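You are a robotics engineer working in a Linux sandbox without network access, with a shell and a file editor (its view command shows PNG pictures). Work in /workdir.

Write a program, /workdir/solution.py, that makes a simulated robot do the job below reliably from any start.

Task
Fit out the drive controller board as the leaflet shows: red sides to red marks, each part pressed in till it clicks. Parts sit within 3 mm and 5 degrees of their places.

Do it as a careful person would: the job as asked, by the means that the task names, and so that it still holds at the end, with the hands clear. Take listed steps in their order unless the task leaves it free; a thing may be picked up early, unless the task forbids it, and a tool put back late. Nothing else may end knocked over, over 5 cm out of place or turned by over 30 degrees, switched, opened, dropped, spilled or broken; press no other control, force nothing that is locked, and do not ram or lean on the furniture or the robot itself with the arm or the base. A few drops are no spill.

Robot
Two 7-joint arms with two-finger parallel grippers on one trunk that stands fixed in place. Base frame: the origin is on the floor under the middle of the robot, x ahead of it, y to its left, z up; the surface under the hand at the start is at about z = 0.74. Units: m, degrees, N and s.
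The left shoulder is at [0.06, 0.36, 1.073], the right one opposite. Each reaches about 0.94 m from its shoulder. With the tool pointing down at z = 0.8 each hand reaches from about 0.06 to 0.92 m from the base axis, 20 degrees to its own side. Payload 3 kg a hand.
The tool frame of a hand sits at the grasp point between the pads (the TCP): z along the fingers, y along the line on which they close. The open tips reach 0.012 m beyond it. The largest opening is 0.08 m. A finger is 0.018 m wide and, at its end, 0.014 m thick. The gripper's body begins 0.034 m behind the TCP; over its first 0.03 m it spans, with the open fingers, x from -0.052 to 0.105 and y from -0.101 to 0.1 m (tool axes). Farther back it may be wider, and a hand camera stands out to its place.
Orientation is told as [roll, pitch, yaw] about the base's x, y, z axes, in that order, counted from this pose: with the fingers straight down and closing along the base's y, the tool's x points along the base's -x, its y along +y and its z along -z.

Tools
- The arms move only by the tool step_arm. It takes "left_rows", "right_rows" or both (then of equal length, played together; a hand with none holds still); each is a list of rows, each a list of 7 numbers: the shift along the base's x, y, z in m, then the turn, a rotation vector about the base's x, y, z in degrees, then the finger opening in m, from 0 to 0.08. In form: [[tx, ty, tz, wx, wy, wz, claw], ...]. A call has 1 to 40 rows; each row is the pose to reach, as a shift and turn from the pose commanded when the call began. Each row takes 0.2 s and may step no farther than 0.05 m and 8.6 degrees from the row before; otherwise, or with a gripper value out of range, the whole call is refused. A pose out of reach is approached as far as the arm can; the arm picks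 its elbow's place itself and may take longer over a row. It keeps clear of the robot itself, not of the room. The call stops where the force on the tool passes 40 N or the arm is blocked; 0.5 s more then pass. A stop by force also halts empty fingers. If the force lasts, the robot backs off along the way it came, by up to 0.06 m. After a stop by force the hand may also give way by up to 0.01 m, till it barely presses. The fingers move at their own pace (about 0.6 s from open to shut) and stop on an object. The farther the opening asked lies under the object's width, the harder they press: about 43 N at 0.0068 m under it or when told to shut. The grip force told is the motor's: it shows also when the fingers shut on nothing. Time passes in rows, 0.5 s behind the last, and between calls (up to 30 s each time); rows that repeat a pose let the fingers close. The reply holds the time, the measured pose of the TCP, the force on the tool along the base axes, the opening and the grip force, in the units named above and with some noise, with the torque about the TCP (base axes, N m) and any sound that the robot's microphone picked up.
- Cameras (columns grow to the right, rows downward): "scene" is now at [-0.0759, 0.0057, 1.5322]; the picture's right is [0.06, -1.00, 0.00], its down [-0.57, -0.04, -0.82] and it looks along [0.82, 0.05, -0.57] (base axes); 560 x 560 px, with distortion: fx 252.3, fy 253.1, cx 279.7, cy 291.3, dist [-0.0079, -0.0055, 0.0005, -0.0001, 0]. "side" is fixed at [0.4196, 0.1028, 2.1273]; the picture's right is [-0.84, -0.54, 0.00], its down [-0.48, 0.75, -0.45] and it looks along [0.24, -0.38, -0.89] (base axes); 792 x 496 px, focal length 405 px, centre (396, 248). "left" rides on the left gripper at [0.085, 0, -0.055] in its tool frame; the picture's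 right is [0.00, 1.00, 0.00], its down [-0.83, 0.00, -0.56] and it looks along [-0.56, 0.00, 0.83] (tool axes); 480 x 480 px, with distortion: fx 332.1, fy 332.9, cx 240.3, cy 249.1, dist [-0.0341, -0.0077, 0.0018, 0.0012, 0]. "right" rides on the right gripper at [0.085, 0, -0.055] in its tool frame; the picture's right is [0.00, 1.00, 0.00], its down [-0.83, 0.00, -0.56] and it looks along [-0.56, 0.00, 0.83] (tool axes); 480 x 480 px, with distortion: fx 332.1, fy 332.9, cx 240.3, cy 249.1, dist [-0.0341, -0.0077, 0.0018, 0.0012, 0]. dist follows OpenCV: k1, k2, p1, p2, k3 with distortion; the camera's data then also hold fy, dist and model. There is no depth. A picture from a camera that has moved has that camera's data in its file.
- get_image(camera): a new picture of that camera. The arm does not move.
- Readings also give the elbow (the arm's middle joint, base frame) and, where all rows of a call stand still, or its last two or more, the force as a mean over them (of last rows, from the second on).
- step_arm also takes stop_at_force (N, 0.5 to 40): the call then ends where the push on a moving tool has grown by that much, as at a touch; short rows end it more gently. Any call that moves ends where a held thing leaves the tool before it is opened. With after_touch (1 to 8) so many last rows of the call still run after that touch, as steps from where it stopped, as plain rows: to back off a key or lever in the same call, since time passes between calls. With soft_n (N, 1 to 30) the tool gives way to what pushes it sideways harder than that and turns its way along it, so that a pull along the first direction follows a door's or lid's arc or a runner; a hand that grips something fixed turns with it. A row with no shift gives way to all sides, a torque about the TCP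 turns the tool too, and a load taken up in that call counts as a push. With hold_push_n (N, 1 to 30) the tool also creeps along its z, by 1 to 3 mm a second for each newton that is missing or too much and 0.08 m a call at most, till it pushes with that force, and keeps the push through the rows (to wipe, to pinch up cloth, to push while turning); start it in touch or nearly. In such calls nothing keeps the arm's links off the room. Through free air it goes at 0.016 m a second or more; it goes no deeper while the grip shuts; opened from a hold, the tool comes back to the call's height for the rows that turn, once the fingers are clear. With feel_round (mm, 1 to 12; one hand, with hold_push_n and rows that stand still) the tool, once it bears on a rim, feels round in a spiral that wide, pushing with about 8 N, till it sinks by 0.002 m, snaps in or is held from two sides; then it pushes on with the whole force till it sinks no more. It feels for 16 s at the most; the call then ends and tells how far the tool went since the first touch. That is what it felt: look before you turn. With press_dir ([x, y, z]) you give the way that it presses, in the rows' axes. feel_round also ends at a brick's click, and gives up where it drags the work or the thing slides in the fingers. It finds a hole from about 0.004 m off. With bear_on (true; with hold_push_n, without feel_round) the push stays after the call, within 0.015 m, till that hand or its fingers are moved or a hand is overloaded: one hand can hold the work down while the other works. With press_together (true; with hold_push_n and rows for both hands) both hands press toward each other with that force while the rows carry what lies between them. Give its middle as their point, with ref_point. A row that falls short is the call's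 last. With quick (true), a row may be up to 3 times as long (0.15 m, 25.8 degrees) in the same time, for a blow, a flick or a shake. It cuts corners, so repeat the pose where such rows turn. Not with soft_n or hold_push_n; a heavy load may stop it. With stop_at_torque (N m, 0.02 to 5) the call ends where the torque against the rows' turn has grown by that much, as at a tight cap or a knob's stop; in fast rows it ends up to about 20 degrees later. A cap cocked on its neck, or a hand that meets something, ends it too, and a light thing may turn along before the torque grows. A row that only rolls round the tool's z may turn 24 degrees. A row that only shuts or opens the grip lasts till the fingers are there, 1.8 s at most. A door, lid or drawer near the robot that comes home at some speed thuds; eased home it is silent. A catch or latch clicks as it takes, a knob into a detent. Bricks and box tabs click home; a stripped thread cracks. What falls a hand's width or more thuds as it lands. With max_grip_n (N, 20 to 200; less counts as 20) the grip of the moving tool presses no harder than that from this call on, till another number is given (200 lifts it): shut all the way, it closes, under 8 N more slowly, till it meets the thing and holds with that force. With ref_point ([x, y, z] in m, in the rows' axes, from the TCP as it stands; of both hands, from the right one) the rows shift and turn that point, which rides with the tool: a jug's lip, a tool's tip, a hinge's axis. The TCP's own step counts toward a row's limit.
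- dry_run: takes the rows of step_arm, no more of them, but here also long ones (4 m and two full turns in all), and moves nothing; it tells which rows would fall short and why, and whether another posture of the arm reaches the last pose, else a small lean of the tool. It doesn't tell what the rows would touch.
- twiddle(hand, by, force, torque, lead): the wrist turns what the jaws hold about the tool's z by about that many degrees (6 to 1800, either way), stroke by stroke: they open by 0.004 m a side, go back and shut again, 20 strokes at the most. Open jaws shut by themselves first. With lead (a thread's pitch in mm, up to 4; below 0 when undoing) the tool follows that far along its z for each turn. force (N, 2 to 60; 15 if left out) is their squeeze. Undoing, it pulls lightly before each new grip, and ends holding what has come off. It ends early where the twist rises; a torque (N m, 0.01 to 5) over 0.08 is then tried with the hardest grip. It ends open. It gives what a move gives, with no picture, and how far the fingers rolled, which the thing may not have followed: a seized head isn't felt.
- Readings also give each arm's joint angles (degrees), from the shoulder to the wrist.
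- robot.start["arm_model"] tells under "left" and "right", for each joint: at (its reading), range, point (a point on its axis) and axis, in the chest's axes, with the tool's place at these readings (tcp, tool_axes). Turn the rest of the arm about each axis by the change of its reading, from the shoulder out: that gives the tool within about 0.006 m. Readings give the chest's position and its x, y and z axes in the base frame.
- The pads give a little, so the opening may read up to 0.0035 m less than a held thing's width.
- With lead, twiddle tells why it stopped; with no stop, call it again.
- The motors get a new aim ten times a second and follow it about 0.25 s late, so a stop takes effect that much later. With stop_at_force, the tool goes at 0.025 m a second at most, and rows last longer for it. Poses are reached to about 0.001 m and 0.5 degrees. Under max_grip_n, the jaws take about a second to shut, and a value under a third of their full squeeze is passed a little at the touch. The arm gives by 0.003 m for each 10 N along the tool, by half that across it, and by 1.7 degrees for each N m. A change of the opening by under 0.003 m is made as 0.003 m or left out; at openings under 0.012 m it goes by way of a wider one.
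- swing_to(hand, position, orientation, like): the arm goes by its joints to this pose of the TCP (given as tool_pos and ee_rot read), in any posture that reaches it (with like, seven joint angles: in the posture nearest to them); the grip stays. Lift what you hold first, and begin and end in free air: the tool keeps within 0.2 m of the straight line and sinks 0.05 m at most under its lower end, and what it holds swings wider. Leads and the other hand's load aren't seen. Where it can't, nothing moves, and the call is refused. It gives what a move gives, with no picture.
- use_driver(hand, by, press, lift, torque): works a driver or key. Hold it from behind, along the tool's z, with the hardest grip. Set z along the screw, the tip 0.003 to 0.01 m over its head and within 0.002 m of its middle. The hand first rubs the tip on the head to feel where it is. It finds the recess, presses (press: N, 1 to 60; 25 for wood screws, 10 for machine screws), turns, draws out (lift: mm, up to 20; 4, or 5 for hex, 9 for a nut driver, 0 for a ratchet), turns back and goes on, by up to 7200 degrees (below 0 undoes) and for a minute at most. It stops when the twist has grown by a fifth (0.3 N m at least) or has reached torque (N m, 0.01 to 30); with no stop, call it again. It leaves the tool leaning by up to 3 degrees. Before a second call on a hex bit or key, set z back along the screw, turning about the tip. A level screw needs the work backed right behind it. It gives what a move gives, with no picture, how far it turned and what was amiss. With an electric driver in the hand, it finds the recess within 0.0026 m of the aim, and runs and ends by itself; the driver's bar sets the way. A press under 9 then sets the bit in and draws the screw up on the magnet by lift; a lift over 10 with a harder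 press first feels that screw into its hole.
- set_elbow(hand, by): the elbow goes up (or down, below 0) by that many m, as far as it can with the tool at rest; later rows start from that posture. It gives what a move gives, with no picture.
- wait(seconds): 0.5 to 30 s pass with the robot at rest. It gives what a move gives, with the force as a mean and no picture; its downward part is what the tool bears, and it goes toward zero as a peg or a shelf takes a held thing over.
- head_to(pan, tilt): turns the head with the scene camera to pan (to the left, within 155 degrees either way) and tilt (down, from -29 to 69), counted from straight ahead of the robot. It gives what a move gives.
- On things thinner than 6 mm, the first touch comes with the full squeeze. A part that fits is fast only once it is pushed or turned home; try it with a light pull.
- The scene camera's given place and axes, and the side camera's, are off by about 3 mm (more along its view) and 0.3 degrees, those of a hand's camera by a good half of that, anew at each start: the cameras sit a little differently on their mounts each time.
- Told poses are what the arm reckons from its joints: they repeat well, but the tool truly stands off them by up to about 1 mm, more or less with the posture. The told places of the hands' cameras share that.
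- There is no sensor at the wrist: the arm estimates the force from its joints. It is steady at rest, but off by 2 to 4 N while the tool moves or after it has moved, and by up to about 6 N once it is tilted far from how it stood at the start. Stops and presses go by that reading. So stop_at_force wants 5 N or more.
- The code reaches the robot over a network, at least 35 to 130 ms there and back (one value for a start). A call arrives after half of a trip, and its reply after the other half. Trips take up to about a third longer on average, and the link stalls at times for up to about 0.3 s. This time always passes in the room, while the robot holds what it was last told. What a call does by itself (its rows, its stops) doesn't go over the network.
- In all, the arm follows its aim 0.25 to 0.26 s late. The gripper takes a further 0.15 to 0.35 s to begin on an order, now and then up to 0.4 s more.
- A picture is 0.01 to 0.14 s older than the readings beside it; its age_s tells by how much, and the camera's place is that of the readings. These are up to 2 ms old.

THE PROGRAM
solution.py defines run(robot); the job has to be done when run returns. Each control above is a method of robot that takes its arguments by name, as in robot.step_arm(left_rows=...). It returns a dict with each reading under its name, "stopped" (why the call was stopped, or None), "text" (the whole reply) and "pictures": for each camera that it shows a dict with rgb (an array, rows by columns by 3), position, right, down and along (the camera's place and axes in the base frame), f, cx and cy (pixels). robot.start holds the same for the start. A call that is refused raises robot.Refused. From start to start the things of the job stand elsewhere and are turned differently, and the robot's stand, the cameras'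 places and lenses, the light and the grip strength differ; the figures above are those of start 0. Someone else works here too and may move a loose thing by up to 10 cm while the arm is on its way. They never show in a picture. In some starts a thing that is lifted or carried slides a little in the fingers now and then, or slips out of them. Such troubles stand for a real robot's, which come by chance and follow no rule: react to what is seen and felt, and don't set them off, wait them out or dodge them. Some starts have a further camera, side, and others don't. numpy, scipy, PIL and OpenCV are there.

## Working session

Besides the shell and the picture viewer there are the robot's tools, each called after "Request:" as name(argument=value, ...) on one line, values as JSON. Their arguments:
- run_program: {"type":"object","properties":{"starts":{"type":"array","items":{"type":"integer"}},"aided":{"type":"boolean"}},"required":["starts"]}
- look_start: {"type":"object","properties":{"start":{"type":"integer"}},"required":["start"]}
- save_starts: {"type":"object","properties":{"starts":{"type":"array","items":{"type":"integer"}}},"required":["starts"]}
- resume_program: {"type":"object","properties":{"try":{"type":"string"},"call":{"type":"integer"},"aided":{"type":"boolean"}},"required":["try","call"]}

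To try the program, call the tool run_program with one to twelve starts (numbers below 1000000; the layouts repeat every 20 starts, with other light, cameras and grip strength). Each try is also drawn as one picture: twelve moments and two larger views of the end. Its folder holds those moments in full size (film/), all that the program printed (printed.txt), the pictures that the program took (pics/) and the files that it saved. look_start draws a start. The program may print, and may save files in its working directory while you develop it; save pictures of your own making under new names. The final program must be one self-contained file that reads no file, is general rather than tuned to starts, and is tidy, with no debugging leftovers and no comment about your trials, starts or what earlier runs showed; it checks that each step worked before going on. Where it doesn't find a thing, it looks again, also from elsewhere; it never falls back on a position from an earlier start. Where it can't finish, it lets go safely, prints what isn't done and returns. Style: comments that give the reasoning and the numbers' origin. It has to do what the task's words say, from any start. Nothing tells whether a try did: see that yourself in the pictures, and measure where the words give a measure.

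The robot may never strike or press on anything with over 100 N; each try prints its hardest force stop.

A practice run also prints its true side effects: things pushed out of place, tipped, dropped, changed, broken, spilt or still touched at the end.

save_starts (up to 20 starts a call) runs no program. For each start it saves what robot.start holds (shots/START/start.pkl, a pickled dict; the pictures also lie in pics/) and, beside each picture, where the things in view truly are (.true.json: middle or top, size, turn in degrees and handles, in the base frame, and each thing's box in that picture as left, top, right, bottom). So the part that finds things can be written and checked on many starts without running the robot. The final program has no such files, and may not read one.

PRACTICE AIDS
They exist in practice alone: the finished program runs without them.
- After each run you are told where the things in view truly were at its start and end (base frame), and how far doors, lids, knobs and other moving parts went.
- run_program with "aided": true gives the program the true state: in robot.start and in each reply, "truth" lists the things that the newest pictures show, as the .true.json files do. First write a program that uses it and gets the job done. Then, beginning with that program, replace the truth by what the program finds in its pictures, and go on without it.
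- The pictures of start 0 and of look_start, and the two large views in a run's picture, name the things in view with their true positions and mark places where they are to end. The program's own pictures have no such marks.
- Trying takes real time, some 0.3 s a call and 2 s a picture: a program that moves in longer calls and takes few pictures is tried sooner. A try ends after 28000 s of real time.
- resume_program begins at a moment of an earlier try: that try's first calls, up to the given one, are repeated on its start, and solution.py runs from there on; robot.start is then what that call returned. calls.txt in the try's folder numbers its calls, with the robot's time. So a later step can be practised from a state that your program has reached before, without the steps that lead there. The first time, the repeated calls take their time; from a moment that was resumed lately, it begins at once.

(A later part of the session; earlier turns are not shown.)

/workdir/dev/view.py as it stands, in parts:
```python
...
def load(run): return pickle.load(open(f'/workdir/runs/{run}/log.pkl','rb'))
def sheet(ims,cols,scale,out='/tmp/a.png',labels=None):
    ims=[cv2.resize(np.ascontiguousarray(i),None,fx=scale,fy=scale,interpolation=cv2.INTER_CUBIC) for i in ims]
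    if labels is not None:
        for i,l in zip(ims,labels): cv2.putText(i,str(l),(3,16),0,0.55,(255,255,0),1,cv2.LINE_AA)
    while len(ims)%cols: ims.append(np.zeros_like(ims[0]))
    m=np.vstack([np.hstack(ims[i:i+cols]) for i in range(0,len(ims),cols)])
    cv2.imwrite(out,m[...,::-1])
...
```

```bash
cd /workdir; cut -c1-200 runs/005_start16/printed.txt | sed -e 's/ t [0-9.]* cmd/ c/' -e 's/  */ /g' | awk '/=====/{n=0} /fine/{next} {print}' | sed -n 1,125p
```

```text
===== green
at c [826.2 229.44 775. ] pos [825.9 230. 774.9] [0.0, -0.1, -0.1] F [-0.9, -0.6, 0.3] gap 31.2 0.1 
shut c [826.3 229.16 775. ] pos [826. 229. 775.2] [0.0, 0.4, 0.5] F [0.1, -0.5, 1.0] gap 20.3 38.9 
lift c [826.3 229.16 835. ] pos [826.2 228.9 835. ] [0.0, 0.4, 0.5] F [-0.8, 0.3, -1.3] gap 20.3 39.2 
over c [751.72 34.71 802.5 ] pos [751.3 34.6 802.8] [0.0, 0.0, 0.0] F [-0.3, 0.7, 0.6] gap 20.3 39.3 
 truth green terminal block [0.753, 0.035, 0.79] -91.0 2 [0.78, 0.8]
 foot 0.0 c [752.08 35.04 799.5 ] pos [752.3 34.6 799.5] [0.0, 0.0, 0.0] F [0.2, -0.6, 1.0] gap 20.3 39.2 
 foot -0.6 c [752.08 35.04 798.5 ] pos [752.5 34.9 798.9] [0.0, 0.0, 0.0] F [0.2, -0.3, 1.3] gap 20.3 38.7 
 foot -0.6 c [752.08 35.04 797.5 ] pos [752.4 34.9 798.9] [-0.1, -0.1, 0.1] F [2.9, -0.8, 1.9] gap 20.3 39.1 
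 foot -1.7 c [752.08 35.04 796.5 ] pos [752.9 34.7 797.8] [-0.1, -0.1, 0.1] F [2.1, -0.6, 1.7] gap 20.3 39.2 
 foot -1.8 c [752.08 35.04 795.5 ] pos [752.9 34.7 797.7] [-0.1, -0.1, 0.1] F [1.6, 0.0, 3.5] gap 20.3 39.6 
 foot -4.3 c [752.08 35.04 794.5 ] pos [753.1 34.7 795.2] [-0.1, -0.2, 0.1] F [2.7, -2.1, 2.3] gap 20.3 38.7 
 foot -6.1 c [752.08 35.04 793.5 ] pos [753. 34.8 793.4] [-0.1, -0.1, 0.1] F [3.7, -2.6, 1.4] gap 20.3 39.1 
 foot -6.2 c [752.08 35.04 792.5 ] pos [753. 34.8 793.3] [-0.1, -0.1, 0.0] F [3.0, -2.3, 2.5] gap 20.3 39.0 
 foot -6.3 c [752.08 35.04 791.5 ] pos [753. 34.8 793.2] [-0.1, 0.0, 0.0] F [2.4, -2.0, 4.4] gap 20.3 39.2 
 foot -6.4 c [752.08 35.04 790.5 ] pos [753. 34.7 793.1] [-0.1, 0.0, 0.0] F [1.5, -1.7, 6.0] gap 20.3 39.2 
 foot -6.4 c [752.08 35.04 789.5 ] pos [753. 34.7 793.1] [-0.1, 0.0, 0.0] F [1.6, -1.7, 6.2] gap 20.3 39.1 
 foot -6.5 c [752.08 35.04 788.5 ] pos [753. 34.9 793. ] [-0.1, -0.1, 0.0] F [1.1, -2.3, 7.5] gap 20.3 38.6 
 foot -6.6 c [752.08 35.04 787.5 ] pos [753.1 34.6 792.9] [-0.1, -0.1, 0.0] F [0.0, -1.1, 9.7] gap 20.3 39.2 
 foot -6.6 c [752.08 35.04 786.5 ] pos [753.2 34.7 792.9] [-0.2, -0.1, 0.0] F [-0.8, -1.5, 11.1] gap 20.3 38.3 
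 foot -6.4 c [752.08 35.04 785.5 ] pos [753.1 34.2 793.1] [-0.1, -0.1, 0.0] F [-1.9, -0.2, 12.9] gap 20.3 38.8 
 foot -6.4 c [752.08 35.04 784.5 ] pos [753.1 34.1 793.1] [-0.2, -0.1, 0.0] F [-2.5, -0.9, 14.6] gap 20.3 38.8 
 foot -6.4 c [752.08 35.04 783.5 ] pos [753.2 34.1 793.1] [-0.2, -0.1, 0.0] F [-3.6, -0.3, 16.3] gap 20.3 39.0 
 foot -6.5 c [752.08 35.04 782.5 ] pos [753.1 34.1 793. ] [-0.2, -0.2, 0.0] F [-1.6, -0.7, 16.8] gap 20.3 39.0 
 foot -6.5 c [752.08 35.04 781.5 ] pos [753.2 34.1 793. ] [-0.2, -0.1, 0.1] F [-5.1, 0.5, 19.3] gap 20.3 38.9 
 foot -6.6 c [752.08 35.04 780.5 ] pos [753.2 34.1 792.9] [-0.2, -0.3, 0.1] F [-3.6, 0.1, 20.1] gap 20.3 38.8 
 foot -6.7 c [752.08 35.04 779.5 ] pos [753.2 34.1 792.8] [-0.2, -0.3, 0.1] F [-4.6, 0.6, 22.0] gap 20.3 38.8 
 foot -7.7 c [752.08 35.04 778.5 ] pos [753.3 34.6 791.8] [-0.3, -0.2, 0.0] F [-3.5, 0.3, 23.0] gap 20.3 39.0 ['heard: snap']
 foot -7.8 c [752.08 35.04 777.5 ] pos [753.4 34.5 791.7] [-0.3, -0.3, 0.1] F [-4.2, 0.3, 24.3] gap 20.3 38.6 
 foot -7.9 c [752.08 35.04 776.5 ] pos [753.5 34.5 791.6] [-0.3, -0.3, 0.1] F [-6.0, 0.9, 26.1] gap 20.3 38.5 
 truth green terminal block [0.754, 0.035, 0.779] -90.0 0 [0.769, 0.789]
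relax c [753.5 34.5 791.6] pos [753.5 34.6 791.6] [-0.3, -0.2, 0.1] F [2.5, -2.6, 2.5] gap 20.3 39.0 
open c [753.5 34.5 791.6] pos [753. 34.6 791.8] [-0.1, 0.1, 0.1] F [0.2, -1.6, -0.7] gap 26.5 0.0 
 truth green terminal block [0.754, 0.035, 0.779] -90.0 0 [0.769, 0.789]
===== driver
at c [761.87 229.47 769.8 ] pos [761.7 229.6 770.4] [-0.1, 0.1, 0.1] F [1.5, -0.2, -0.6] gap 30.4 0.0 
shut c [761.98 228.88 770. ] pos [761.6 229.7 770.2] [0.3, -0.4, -0.4] F [1.1, -0.4, -1.0] gap 19.5 39.1 
lift c [761.98 228.88 830. ] pos [761.6 229.5 830.2] [0.3, -0.4, -0.4] F [0.9, -0.4, -1.0] gap 19.5 39.1 
over c [713.72 34.71 798. ] pos [713.5 34.7 798.4] [0.0, 0.1, 0.2] F [-0.5, -0.1, 0.7] gap 19.5 39.0 
 truth purple driver module [0.715, 0.034, 0.789] -90.0 0 [0.779, 0.798]
 foot 0.9 c [714.38 33.84 795.1 ] pos [713.8 33.9 795.9] [-0.1, -0.4, 0.2] F [0.0, 0.1, 1.2] gap 19.5 39.6 
 foot 0.3 c [714.38 33.84 794.1 ] pos [713.8 33.5 795.3] [-0.1, -0.4, 0.2] F [-1.1, 0.2, 2.9] gap 19.5 39.1 
 foot 0.3 c [714.38 33.84 793.1 ] pos [713.8 33.5 795.3] [-0.1, -0.4, 0.2] F [-1.7, 0.6, 3.8] gap 19.5 38.8 
 foot -0.2 c [714.38 33.84 792.1 ] pos [713.8 33.4 794.8] [-0.1, -0.4, 0.2] F [-2.0, 1.1, 5.0] gap 19.5 38.7 
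 foot -0.3 c [714.38 33.84 791.1 ] pos [713.9 33.7 794.7] [-0.1, -0.5, 0.1] F [-2.3, -0.2, 5.5] gap 19.5 38.8 
 foot -0.4 c [714.38 33.84 790.1 ] pos [713.9 33.7 794.6] [-0.2, -0.5, 0.1] F [-3.1, 0.3, 6.6] gap 19.5 39.3 
 foot -0.5 c [714.38 33.84 789.1 ] pos [713.9 33.7 794.5] [-0.2, -0.5, 0.1] F [-4.3, 0.5, 8.8] gap 19.5 39.1 
 foot -0.5 c [714.38 33.84 788.1 ] pos [713.9 33.7 794.5] [-0.2, -0.5, 0.2] F [-5.6, 3.3, 11.0] gap 19.5 39.6 
 foot -0.5 c [714.38 33.84 787.1 ] pos [714. 33.7 794.5] [-0.2, -0.6, 0.1] F [-6.1, 1.9, 12.5] gap 19.5 38.9 
 foot -0.5 c [714.38 33.84 786.1 ] pos [714. 33.7 794.5] [-0.2, -0.6, 0.2] F [-7.4, 4.2, 14.8] gap 19.5 39.6 
 foot -0.5 c [714.38 33.84 785.1 ] pos [714.1 33.7 794.5] [-0.3, -0.6, 0.2] F [-8.2, 2.9, 16.1] gap 19.5 38.7 
 foot -0.5 c [714.38 33.84 784.1 ] pos [714.1 33.7 794.5] [-0.3, -0.6, 0.2] F [-8.9, 3.4, 17.9] gap 19.5 39.2 
 foot -0.6 c [714.38 33.84 783.1 ] pos [714.2 33.7 794.4] [-0.3, -0.6, 0.2] F [-9.9, 4.0, 19.6] gap 19.5 39.2 
 foot -0.7 c [714.38 33.84 782.1 ] pos [714.2 33.8 794.3] [-0.3, -0.6, 0.2] F [-10.8, 4.5, 21.3] gap 19.5 39.0 
 foot -1.0 c [714.38 33.84 781.1 ] pos [714.4 33.9 794. ] [-0.2, -0.6, 0.3] F [-11.6, 6.6, 22.7] gap 19.5 39.0 
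 foot -1.5 c [714.38 33.84 780.1 ] pos [714.5 34. 793.5] [-0.2, -0.6, 0.3] F [-12.6, 6.9, 24.3] gap 19.5 39.2 
 foot -1.7 c [714.38 33.84 779.1 ] pos [714.5 34.1 793.3] [-0.3, -0.7, 0.2] F [-13.0, 6.8, 24.5] gap 19.5 39.1 
 foot -2.3 c [714.38 33.84 778.1 ] pos [714.7 34.2 792.7] [-0.3, -0.7, 0.2] F [-13.7, 7.2, 26.1] gap 19.5 38.9 
 foot -4.1 c [714.38 33.84 777.1 ] pos [714.8 34.6 790.9] [-0.2, -0.7, 0.3] F [-10.5, 6.9, 24.0] gap 19.5 39.2 
 foot -4.1 c [714.38 33.84 776.1 ] pos [714.9 34.6 790.9] [-0.2, -0.7, 0.3] F [-11.1, 8.1, 25.3] gap 19.5 38.8 
 foot -4.1 c [714.38 33.84 775.1 ] pos [715. 34.6 790.9] [-0.2, -0.8, 0.3] F [-11.7, 8.5, 27.3] gap 19.5 38.7 
 foot -6.4 c [714.38 33.84 774.1 ] pos [715.2 34.4 788.6] [0.0, -0.6, 0.1] F [-8.7, 7.1, 27.1] gap 19.5 39.1 
 foot -6.4 c [714.38 33.84 773.1 ] pos [715.3 34.4 788.6] [0.0, -0.6, 0.1] F [-9.5, 7.6, 28.5] gap 19.5 39.0 
 foot -6.4 c [714.38 33.84 772.1 ] pos [715.3 34.3 788.6] [0.0, -0.6, 0.1] F [-10.3, 7.9, 30.4] gap 19.5 39.7 
 truth purple driver module [0.715, 0.035, 0.781] -90.0 8 [0.77, 0.792]
relax c [715.3 34.3 788.6] pos [715.3 34.3 788.6] [0.1, -0.4, 0.1] F [3.7, -0.9, 0.9] gap 19.5 39.0 
open c [715.3 34.3 788.6] pos [715.4 34.3 788.6] [0.1, 0.1, 0.1] F [0.2, 0.1, 0.2] gap 25.4 0.1 
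 truth purple driver module [0.715, 0.035, 0.781] -90.0 8 [0.77, 0.792]
===== proc
at c [701.78 204.57 769.8 ] pos [701. 205. 770.] [-0.1, 0.2, 89.8] F [0.0, 0.4, -0.8] gap 28.5 0.0 
shut c [701.32 204.48 770. ] pos [701.4 204.9 770.4] [-0.4, 0.3, 89.7] F [0.3, -0.2, -0.7] gap 0.0 26.6 
lift c [701.32 204.48 830. ] pos [701. 204.5 830.5] [-0.4, 0.3, 89.7] F [0.6, -0.4, -1.2] gap 0.0 26.9 
over c [675.72 22.71 798. ] pos [675.3 23. 798.1] [-0.1, 0.1, 90.0] F [-1.0, 0.2, 0.0] gap 0.0 26.4 
 truth purple driver module [0.715, 0.035, 0.781] -90.0 8 [0.77, 0.792]
 foot 0.5 c [676.18 22.84 795.1 ] pos [676.1 23. 795.5] [-0.2, -0.4, 90.0] F [0.2, 0.1, -0.2] gap 0.0 26.8 
 foot -0.6 c [676.18 22.84 794.1 ] pos [676.3 23. 794.4] [-0.2, -0.4, 90.0] F [0.6, 0.0, 0.0] gap 0.0 26.9 
 foot -1.5 c [676.18 22.84 793.1 ] pos [676.3 22.9 793.5] [-0.2, -0.4, 90.0] F [0.2, 1.3, -0.4] gap 0.0 26.9 
 foot -2.6 c [676.18 22.84 792.1 ] pos [676.3 23.1 792.4] [-0.2, -0.4, 90.0] F [1.4, -0.7, 1.0] gap 0.0 26.5 
 foot -3.4 c [676.18 22.84 791.1 ] pos [676.1 23. 791.6] [-0.2, -0.4, 90.0] F [1.2, -1.5, 0.8] gap 0.0 26.8 
 foot -4.5 c [676.18 22.84 790.1 ] pos [676.2 23.1 790.5] [-0.2, -0.4, 90.0] F [0.8, 0.1, 0.7] gap 0.0 26.6 
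 foot -5.4 c [676.18 22.84 789.1 ] pos [676.1 23.2 789.6] [-0.2, -0.4, 90.0] F [0.5, -0.7, 0.6] gap 0.0 26.7 
 foot -6.5 c [676.18 22.84 788.1 ] pos [676.2 23. 788.5] [-0.2, -0.4, 90.0] F [0.8, -0.2, 0.7] gap 0.0 26.4 
 foot -6.6 c [676.18 22.84 787.1 ] pos [676.2 23. 788.4] [-0.2, -0.4, 90.0] F [0.2, 0.1, 3.0] gap 0.0 26.8 
 foot -6.7 c [676.18 22.84 786.1 ] pos [676.2 23. 788.3] [-0.2, -0.4, 90.0] F [-0.4, 0.6, 5.2] gap 0.0 26.4 
 foot -6.7 c [676.18 22.84 785.1 ] pos [676.2 23. 788.3] [-0.2, -0.3, 90.0] F [-1.2, 1.1, 7.0] gap 0.0 26.3 
 foot -6.7 c [676.18 22.84 784.1 ] pos [676.2 23. 788.3] [-0.2, -0.3, 90.0] F [-2.3, 1.8, 8.9] gap 0.0 26.5 
 foot -6.7 c [676.18 22.84 783.1 ] pos [676.2 23. 788.3] [-0.2, -0.3, 90.0] F [-3.2, 2.1, 10.9] gap 0.0 26.3 
 foot -6.8 c [676.18 22.84 782.1 ] pos [676.2 23. 788.2] [-0.2, -0.3, 90.0] F [-4.1, 2.6, 12.7] gap 0.0 26.9 
 foot -6.8 c [676.18 22.84 781.1 ] pos [676.3 23. 788.2] [-0.2, -0.3, 90.0] F [-4.9, 3.1, 14.7] gap 0.0 26.5 
 foot -6.8 c [676.18 22.84 780.1 ] pos [676.3 23. 788.2] [-0.2, -0.3, 90.0] F [-5.8, 3.8, 16.7] gap 0.0 26.6 
 foot -6.9 c [676.18 22.84 779.1 ] pos [676.3 23. 788.1] [-0.3, -0.3, 90.0] F [-6.9, 4.0, 18.6] gap 0.0 26.9 
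 foot -6.9 c [676.18 22.84 778.1 ] pos [676.3 23. 788.1] [-0.3, -0.3, 90.0] F [-7.8, 4.7, 20.5] gap 0.0 26.9 
 foot -6.9 c [676.18 22.84 777.1 ] pos [676.4 22.9 788.1] [-0.3, -0.3, 90.0] F [-8.7, 5.1, 22.4] gap 0.0 26.3 
 foot -6.9 c [676.18 22.84 776.1 ] pos [676.4 22.9 788.1] [-0.4, -0.3, 90.0] F [-6.8, 4.8, 23.4] gap 0.0 26.8 
 foot -6.9 c [676.18 22.84 775.1 ] pos [676.4 22.9 788.1] [-0.4, -0.2, 90.0] F [-7.6, 5.3, 25.1] gap 0.0 26.7 
 foot -7.0 c [676.18 22.84 774.1 ] pos [676.4 22.9 788. ] [-0.4, -0.2, 90.0] F [-8.5, 5.9, 27.2] gap 0.0 26.3 
 foot -7.0 c [676.18 22.84 773.1 ] pos [676.4 22.9 788. ] [-0.5, -0.2, 90.0] F [-9.4, 6.3, 29.1] gap 0.0 26.9 
 foot -7.0 c [676.18 22.84 772.1 ] pos [676.5 22.9 788. ] [-0.5, -0.2, 90.0] F [-10.5, 7.0, 31.1] gap 0.0 26.7 
 truth purple driver module [0.716, 0.035, 0.781] -90.0 8 [0.77, 0.792]
relax c [676.5 22.9 788. ] pos [676. 23.1 788.4] [0.1, 0.0, 90.0] F [0.4, 0.8, 2.6] gap 0.0 26.2 
open c [676.5 22.9 788. ] pos [676.1 23. 788.4] [0.1, 0.0, 90.0] F [1.2, 0.1, 1.6] gap 23.0 0.1 
 truth purple driver module [0.716, 0.035, 0.781] -90.0 8 [0.77, 0.792]
===== radio
at c [701.65 124.53 767. ] pos [701.2 125.1 767. ] [0.1, 0.0, 0.0] F [0.3, -0.4, 0.6] gap 44.1 0.0 
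shut c [702.2 124.12 766.2 ] pos [702.2 124.5 766.2] [0.1, 0.0, 0.0] F [-0.2, 0.2, 1.1] gap 32.8 38.7 
lift c [702.2 124.12 826.2 ] pos [702. 124.8 826.2] [0.1, 0.0, 0.0] F [0.8, -0.6, -0.6] gap 32.8 38.7 
over c [675.72 -41.29 795.2 ] pos [675.1 -40.9 795.6] [-0.1, 0.0, 0.0] F [0.1, -1.2, 1.3] gap 32.8 38.9 
 truth black radio module [0.677, -0.041, 0.786] -90.0 1 [0.779, 0.793]
 foot 0.4 c [676.08 -42.06 792.3 ] pos [676. -41.6 792.6] [0.4, -0.1, 0.0] F [2.4, 0.2, 0.9] gap 32.8 39.0 
 foot -0.2 c [676.08 -42.06 791.3 ] pos [676.1 -42. 792. ] [0.4, -0.1, 0.0] F [1.5, -0.3, 2.3] gap 32.8 38.8 
 foot -0.5 c [676.08 -42.06 790.3 ] pos [676.1 -42. 791.7] [0.4, -0.1, 0.0] F [1.2, 0.1, 3.4] gap 32.8 39.0 
 foot -1.1 c [676.08 -42.06 789.3 ] pos [676. -42.1 791.1] [0.4, -0.1, 0.0] F [0.3, 0.3, 4.9] gap 32.8 38.9 
 foot -1.3 c [676.08 -42.06 788.3 ] pos [676. -42.1 790.9] [0.4, -0.1, 0.0] F [-0.2, 0.7, 5.6] gap 32.8 38.6 
 foot -1.6 c [676.08 -42.06 787.3 ] pos [676. -42.1 790.6] [0.4, -0.1, 0.0] F [-1.4, 1.1, 6.8] gap 32.8 39.6 
 foot -1.9 c [676.08 -42.06 786.3 ] pos [676.1 -42.2 790.3] [0.4, -0.1, 0.0] F [-2.4, 1.9, 8.6] gap 32.8 39.4 
 foot -2.3 c [676.08 -42.06 785.3 ] pos [676.3 -42.5 789.9] [0.4, -0.1, 0.0] F [-2.9, 2.0, 10.8] gap 32.8 38.8 
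 foot -2.3 c [676.08 -42.06 784.3 ] pos [676.3 -42.5 789.9] [0.4, -0.1, 0.0] F [-2.9, 1.9, 10.7] gap 32.8 38.8 
 foot -2.8 c [676.08 -42.06 783.3 ] pos [676.2 -42.3 789.4] [0.4, -0.1, 0.0] F [-4.7, 2.8, 12.0] gap 32.8 38.7 
 foot -2.9 c [676.08 -42.06 782.3 ] pos [676.2 -42.3 789.3] [0.2, -0.3, 0.0] F [-2.5, 0.9, 13.3] gap 32.8 38.7 
 foot -3.3 c [676.08 -42.06 781.3 ] pos [676.2 -42.3 788.9] [0.2, -0.3, 0.0] F [-3.6, 1.6, 14.9] gap 32.8 38.7 
 foot -3.3 c [676.08 -42.06 780.3 ] pos [676.2 -42.3 788.9] [0.2, -0.3, 0.0] F [-4.0, 1.9, 15.5] gap 32.8 38.8 
 foot -3.8 c [676.08 -42.06 779.3 ] pos [676.2 -42.6 788.4] [0.2, -0.3, 0.0] F [-4.3, 1.9, 16.6] gap 32.8 38.7 
 foot -4.2 c [676.08 -42.06 778.3 ] pos [676.2 -42.6 788. ] [0.2, -0.3, 0.0] F [-5.2, 2.6, 18.5] gap 32.8 38.8 
 foot -4.2 c [676.08 -42.06 777.3 ] pos [676.2 -42.6 788. ] [0.2, -0.3, 0.0] F [-5.4, 2.7, 19.0] gap 32.8 39.2 
 foot -4.3 c [676.08 -42.06 776.3 ] pos [676.3 -42.7 787.9] [0.2, -0.3, -0.1] F [-6.8, 3.0, 20.3] gap 32.8 39.5 
```

```bash
cd /workdir; cut -c1-200 runs/005_start16/printed.txt | sed -e 's/ t [0-9.]* cmd/ c/' -e 's/  */ /g' | awk '/fine/{next} {print}' | sed -n '126,$p' | awk '/foot/{ s=$0; sub(/ c \[[^]]*\]/,"",s); sub(/gap [0-9.]* [0-9.]*/,"",s); n++; if (n%3==0 || /heard/) print s; next} {print}' | head -80; grep -n "truth" runs/005_start16/printed.txt | tail -1; python3 -c "
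import sys; sys.path.insert(0,'dev')
from view import *
L=load('005_start16')
ids=[i for i,p in enumerate(L) if p['tag'].split()[1] in ('lifted','over','in')]
ids=[i for i in ids if not L[i]['tag'].startswith('proc')]
ids=[i for k in ('lifted','over','in') for i in ids if L[i]['tag'].endswith(k)]
sheet([np.rot90(L[i]['rgb'],2)[20:220,155:325] for i in ids],7,1.68,labels=[L[i]['tag'] for i in ids])
"
```

```text
 foot -6.9 pos [676.3 -42.4 785.3] [0.1, -0.3, 0.0] F [-3.2, 2.2, 17.2]  ['heard: snap']
 foot -7.0 pos [676.4 -42.4 785.2] [0.0, -0.3, 0.0] F [-5.5, 3.5, 21.8]  
 foot -7.1 pos [676.5 -42.5 785.1] [0.0, -0.3, 0.0] F [-7.2, 4.6, 25.3]  
 truth black radio module [0.677, -0.042, 0.777] -90.0 0 [0.77, 0.783]
relax c [676.6 -42.5 785.1] pos [676.6 -42.5 785.1] [-0.1, 0.0, 0.0] F [0.0, -0.4, 1.7] gap 32.8 38.9 
open c [676.6 -42.5 785.1] pos [676.6 -42.5 785.1] [-0.1, 0.0, 0.0] F [1.2, -0.8, 1.6] gap 38.6 0.1 
 truth black radio module [0.677, -0.042, 0.777] -90.0 0 [0.77, 0.783]
===== disp
at c [641.67 164.67 767. ] pos [640.9 164.5 767.5] [-0.1, 0.0, 0.0] F [-0.2, -0.6, 0.9] gap 49.5 0.1 
shut c [641.48 164.78 766.5 ] pos [640.8 165.1 766.4] [0.4, -0.1, 0.0] F [-0.7, -0.3, 0.4] gap 39.0 38.6 
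lift c [641.48 164.78 826.5 ] pos [641.3 164.7 827.1] [0.4, -0.1, 0.0] F [0.0, 0.6, 0.3] gap 39.0 38.6 
over c [638.72 16.71 795.2 ] pos [638.2 17.2 795.7] [0.1, 0.1, 0.1] F [1.1, 0.2, 0.3] gap 39.0 38.4 
 truth teal display module [0.64, 0.017, 0.786] -90.0 0 [0.779, 0.793]
 foot -0.1 pos [638.2 16.6 792.1] [0.2, -0.3, 0.2] F [-0.5, -0.2, 4.1]  
 foot -1.6 pos [638. 16.5 790.6] [0.2, -0.3, 0.2] F [-2.1, 0.7, 7.9]  
 foot -2.1 pos [638.1 16.3 790.1] [0.2, -0.3, 0.2] F [-3.3, 1.2, 11.6]  
 foot -2.9 pos [638.4 16. 789.3] [0.2, -0.1, 0.2] F [-4.5, 1.7, 17.4]  
 foot -3.9 pos [638.3 16. 788.3] [0.2, -0.1, 0.2] F [-6.4, 2.9, 21.4]  
 foot -6.1 pos [638.3 15.8 786.1] [0.2, -0.1, 0.1] F [-5.9, 2.8, 20.3]  ['heard: snap']
 foot -6.7 pos [638.8 15.7 785.5] [0.1, -0.2, 0.1] F [-4.0, 2.6, 21.3]  
 foot -6.8 pos [638.8 15.7 785.4] [0.0, -0.2, 0.1] F [-5.6, 3.8, 25.3]  
 foot -6.9 pos [639. 15.6 785.3] [0.0, -0.2, 0.1] F [-8.3, 5.3, 31.2]  
 truth teal display module [0.641, 0.016, 0.776] -90.0 1 [0.77, 0.783]
relax c [639. 15.6 785.2] pos [639.1 15.6 785.3] [0.3, -0.1, 0.1] F [0.6, 0.2, 3.0] gap 39.0 38.9 
open c [639. 15.6 785.2] pos [639.1 15.7 785.3] [-0.2, -0.1, 0.1] F [0.0, 0.5, 3.4] gap 44.9 0.0 
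 truth teal display module [0.641, 0.015, 0.777] -90.0 1 [0.77, 0.783]
===== fuse
at c [ 823.39 -215.14 776. ] pos [ 823.3 -214.9 776.3] [-0.1, -0.1, -0.1] F [0.2, -0.5, -0.5] gap 15.2 0.0 
shut c [ 823.26 -215.76 776.3 ] pos [ 823.2 -215.7 776.5] [0.4, -0.2, -0.1] F [1.3, -1.1, 0.3] gap 4.3 38.2 
lift c [ 823.26 -215.76 836.3 ] pos [ 823.1 -216. 836.7] [0.4, -0.2, -0.1] F [1.4, 0.5, -1.4] gap 4.3 38.7 
over c [ 715.72 -117.29 802.7 ] pos [ 715.8 -117. 802.6] [-0.1, -0.1, -0.2] F [0.0, -0.5, 0.7] gap 4.3 38.9 
 truth red fuse [0.717, -0.117, 0.79] -90.0 1 [0.78, 0.799]
 foot -0.7 pos [ 715.6 -116.7 799. ] [-0.1, -0.3, -0.3] F [1.5, 0.4, 2.2]  
 foot -0.7 pos [ 715.9 -116.6 799. ] [-0.1, -0.3, -0.3] F [-1.0, -0.6, 8.5]  
 foot -0.3 pos [ 716.2 -116.4 799.4] [0.0, -0.3, -0.3] F [-2.3, 0.2, 11.8]  
 foot -0.3 pos [ 716.4 -116.4 799.4] [0.0, -0.4, -0.3] F [-3.1, -0.8, 18.4]  
 foot -0.4 pos [ 716.6 -116.3 799.3] [0.0, -0.4, -0.3] F [-5.3, -1.8, 23.7]  
 foot -0.6 pos [ 717.5 -116. 799.1] [0.1, -0.7, -0.3] F [-6.3, -2.0, 26.6]  
 foot -0.8 pos [ 717.5 -116. 798.9] [0.0, -0.9, -0.3] F [-7.8, -3.2, 31.9]  
 truth red fuse [0.72, -0.116, 0.786] -90.0 1 [0.777, 0.796]
relax c [ 717.9 -115.8 798.9] pos [ 717.9 -115.9 799. ] [0.2, 0.0, 0.1] F [1.0, 0.5, 0.6] gap 4.3 38.7 
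open c [ 717.9 -115.8 798.9] pos [ 717.9 -115.9 799. ] [0.2, 0.0, 0.2] F [1.1, 0.6, 0.2] gap 10.1 0.1 
 truth red fuse [0.714, -0.104, 0.777] 91.0 180 [0.768, 0.787]
===== relay
at c [ 756.67 -234.99 783. ] pos [ 757.1 -234.9 783.1] [0.2, 0.1, 0.2] F [-0.4, -0.5, 0.1] gap 32.4 0.0 
shut c [ 756.28 -235.16 782.6 ] pos [ 756.7 -235.3 783. ] [-0.3, -0.3, -0.2] F [0.7, -3.0, 0.0] gap 22.2 39.2 
lift c [ 756.28 -235.16 842.6 ] pos [ 756.6 -234.7 842.9] [-0.2, -0.3, -0.2] F [0.3, -0.5, -0.6] gap 22.2 38.6 
over c [675.72 -99.29 811.9 ] pos [675.8 -98.9 812. ] [-0.2, 0.0, 0.1] F [1.5, 0.3, 1.1] gap 22.2 39.4 
 truth grey relay [0.678, -0.099, 0.799] -90.0 0 [0.782, 0.816]
 foot -0.2 pos [675.8 -99.3 808.7] [0.3, 0.0, 0.2] F [0.7, 0.4, 1.4]  
 foot -1.1 pos [675.7 -99.9 807.8] [0.3, 0.0, 0.1] F [0.8, -1.1, 5.6]  
 foot -2.6 pos [676.3 -99.7 806.3] [0.3, -0.3, 0.1] F [1.9, -1.5, 6.8]  
 foot -3.4 pos [676.2 -99.8 805.5] [0.2, -0.3, 0.1] F [0.4, -2.4, 10.4]  
 foot -4.3 pos [676.4 -99.6 804.6] [0.2, -0.3, 0.1] F [-1.8, -3.5, 14.6]  
 foot -5.6 pos [676.5 -99.7 803.3] [0.2, -0.3, 0.1] F [-3.5, -4.4, 19.4]  
 foot -8.4 pos [676.7 -99.6 800.5] [0.2, -0.3, 0.1] F [-3.3, -4.1, 19.4]  ['heard: snap']
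 foot -9.3 pos [677. -99.5 799.6] [0.3, -0.4, 0.1] F [-4.8, -4.7, 22.6]  
 truth grey relay [0.679, -0.099, 0.787] -90.0 0 [0.77, 0.804]
relax c [677.1 -99.5 799.6] pos [677.2 -99.5 799.7] [0.2, -0.1, 0.1] F [1.0, -1.1, 2.1] gap 22.2 38.8 
open c [677.1 -99.5 799.6] pos [677.2 -99.4 799.7] [0.2, -0.1, 0.1] F [0.7, -0.2, 1.7] gap 27.3 0.0 
 truth grey relay [0.679, -0.099, 0.787] -90.0 0 [0.77, 0.804]
===== knob
at c [ 686.69 -300.41 767. ] pos [ 686.9 -300.2 767.4] [-0.1, 0.0, 0.0] F [0.3, -1.5, 0.1] gap 27.3 0.0 
shut c [ 686.26 -300.64 766.7 ] pos [ 687. -300.3 766.2] [0.4, -0.1, 0.0] F [0.8, -0.5, -0.4] gap 19.1 38.8 
lift c [ 686.26 -300.64 826.7 ] pos [ 686.4 -300.2 826.7] [0.4, 0.0, 0.0] F [0.4, -0.5, -1.6] gap 19.1 39.4 
over c [ 638.72 -105.29 807. ] pos [ 639. -104.8 807.4] [0.2, -0.1, 0.0] F [0.9, -0.2, 1.9] gap 19.1 38.9 
 truth black speed knob [0.64, -0.106, 0.8] -90.0 0 [0.792, 0.808]
 foot 0.3 pos [ 638.7 -105.8 804.3] [-0.1, 0.3, 0.0] F [1.2, 0.4, 1.9]  
 foot -2.0 pos [ 639.2 -105.6 802. ] [0.0, 0.2, 0.0] F [2.5, 1.2, 3.8]  
 foot -6.1 pos [ 639.6 -105.5 797.9] [-0.1, 0.3, 0.0] F [1.5, -0.3, 2.1]  
 foot -9.0 pos [ 639.5 -105.5 795. ] [-0.1, 0.3, 0.0] F [1.9, -0.2, 1.8]  
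 foot -11.0 pos [ 639.7 -105.2 793. ] [0.0, 0.2, 0.0] F [1.8, 0.1, 4.4]  
 foot -11.2 pos [ 640.1 -105. 792.8] [0.0, 0.1, 0.0] F [1.6, -1.1, 9.7]  
 foot -11.4 pos [ 640.1 -105. 792.6] [0.0, 0.0, -0.1] F [-1.2, -2.5, 15.7]  
 foot -12.2 pos [ 639.7 -105.6 791.8] [0.0, 0.0, -0.1] F [-1.7, -2.5, 16.3]  ['heard: snap']
 foot -12.3 pos [ 639.7 -105.6 791.7] [0.1, 0.0, -0.1] F [-3.6, -3.5, 20.4]  
 truth black speed knob [0.642, -0.105, 0.785] -90.0 0 [0.777, 0.793]
relax c [ 639.8 -105.6 791.7] pos [ 639.8 -105.5 791.7] [0.1, 0.2, -0.2] F [1.7, -0.1, 2.7] gap 19.1 39.1 
open c [ 639.8 -105.6 791.7] pos [ 639.7 -105.5 791.7] [0.1, -0.2, -0.2] F [1.6, 0.0, 2.3] gap 24.2 0.0 
 truth black speed knob [0.642, -0.105, 0.785] -90.0 0 [0.777, 0.793]
318:   truth black speed knob [0.642, -0.105, 0.785] -90.0 0 [0.777, 0.793]
```

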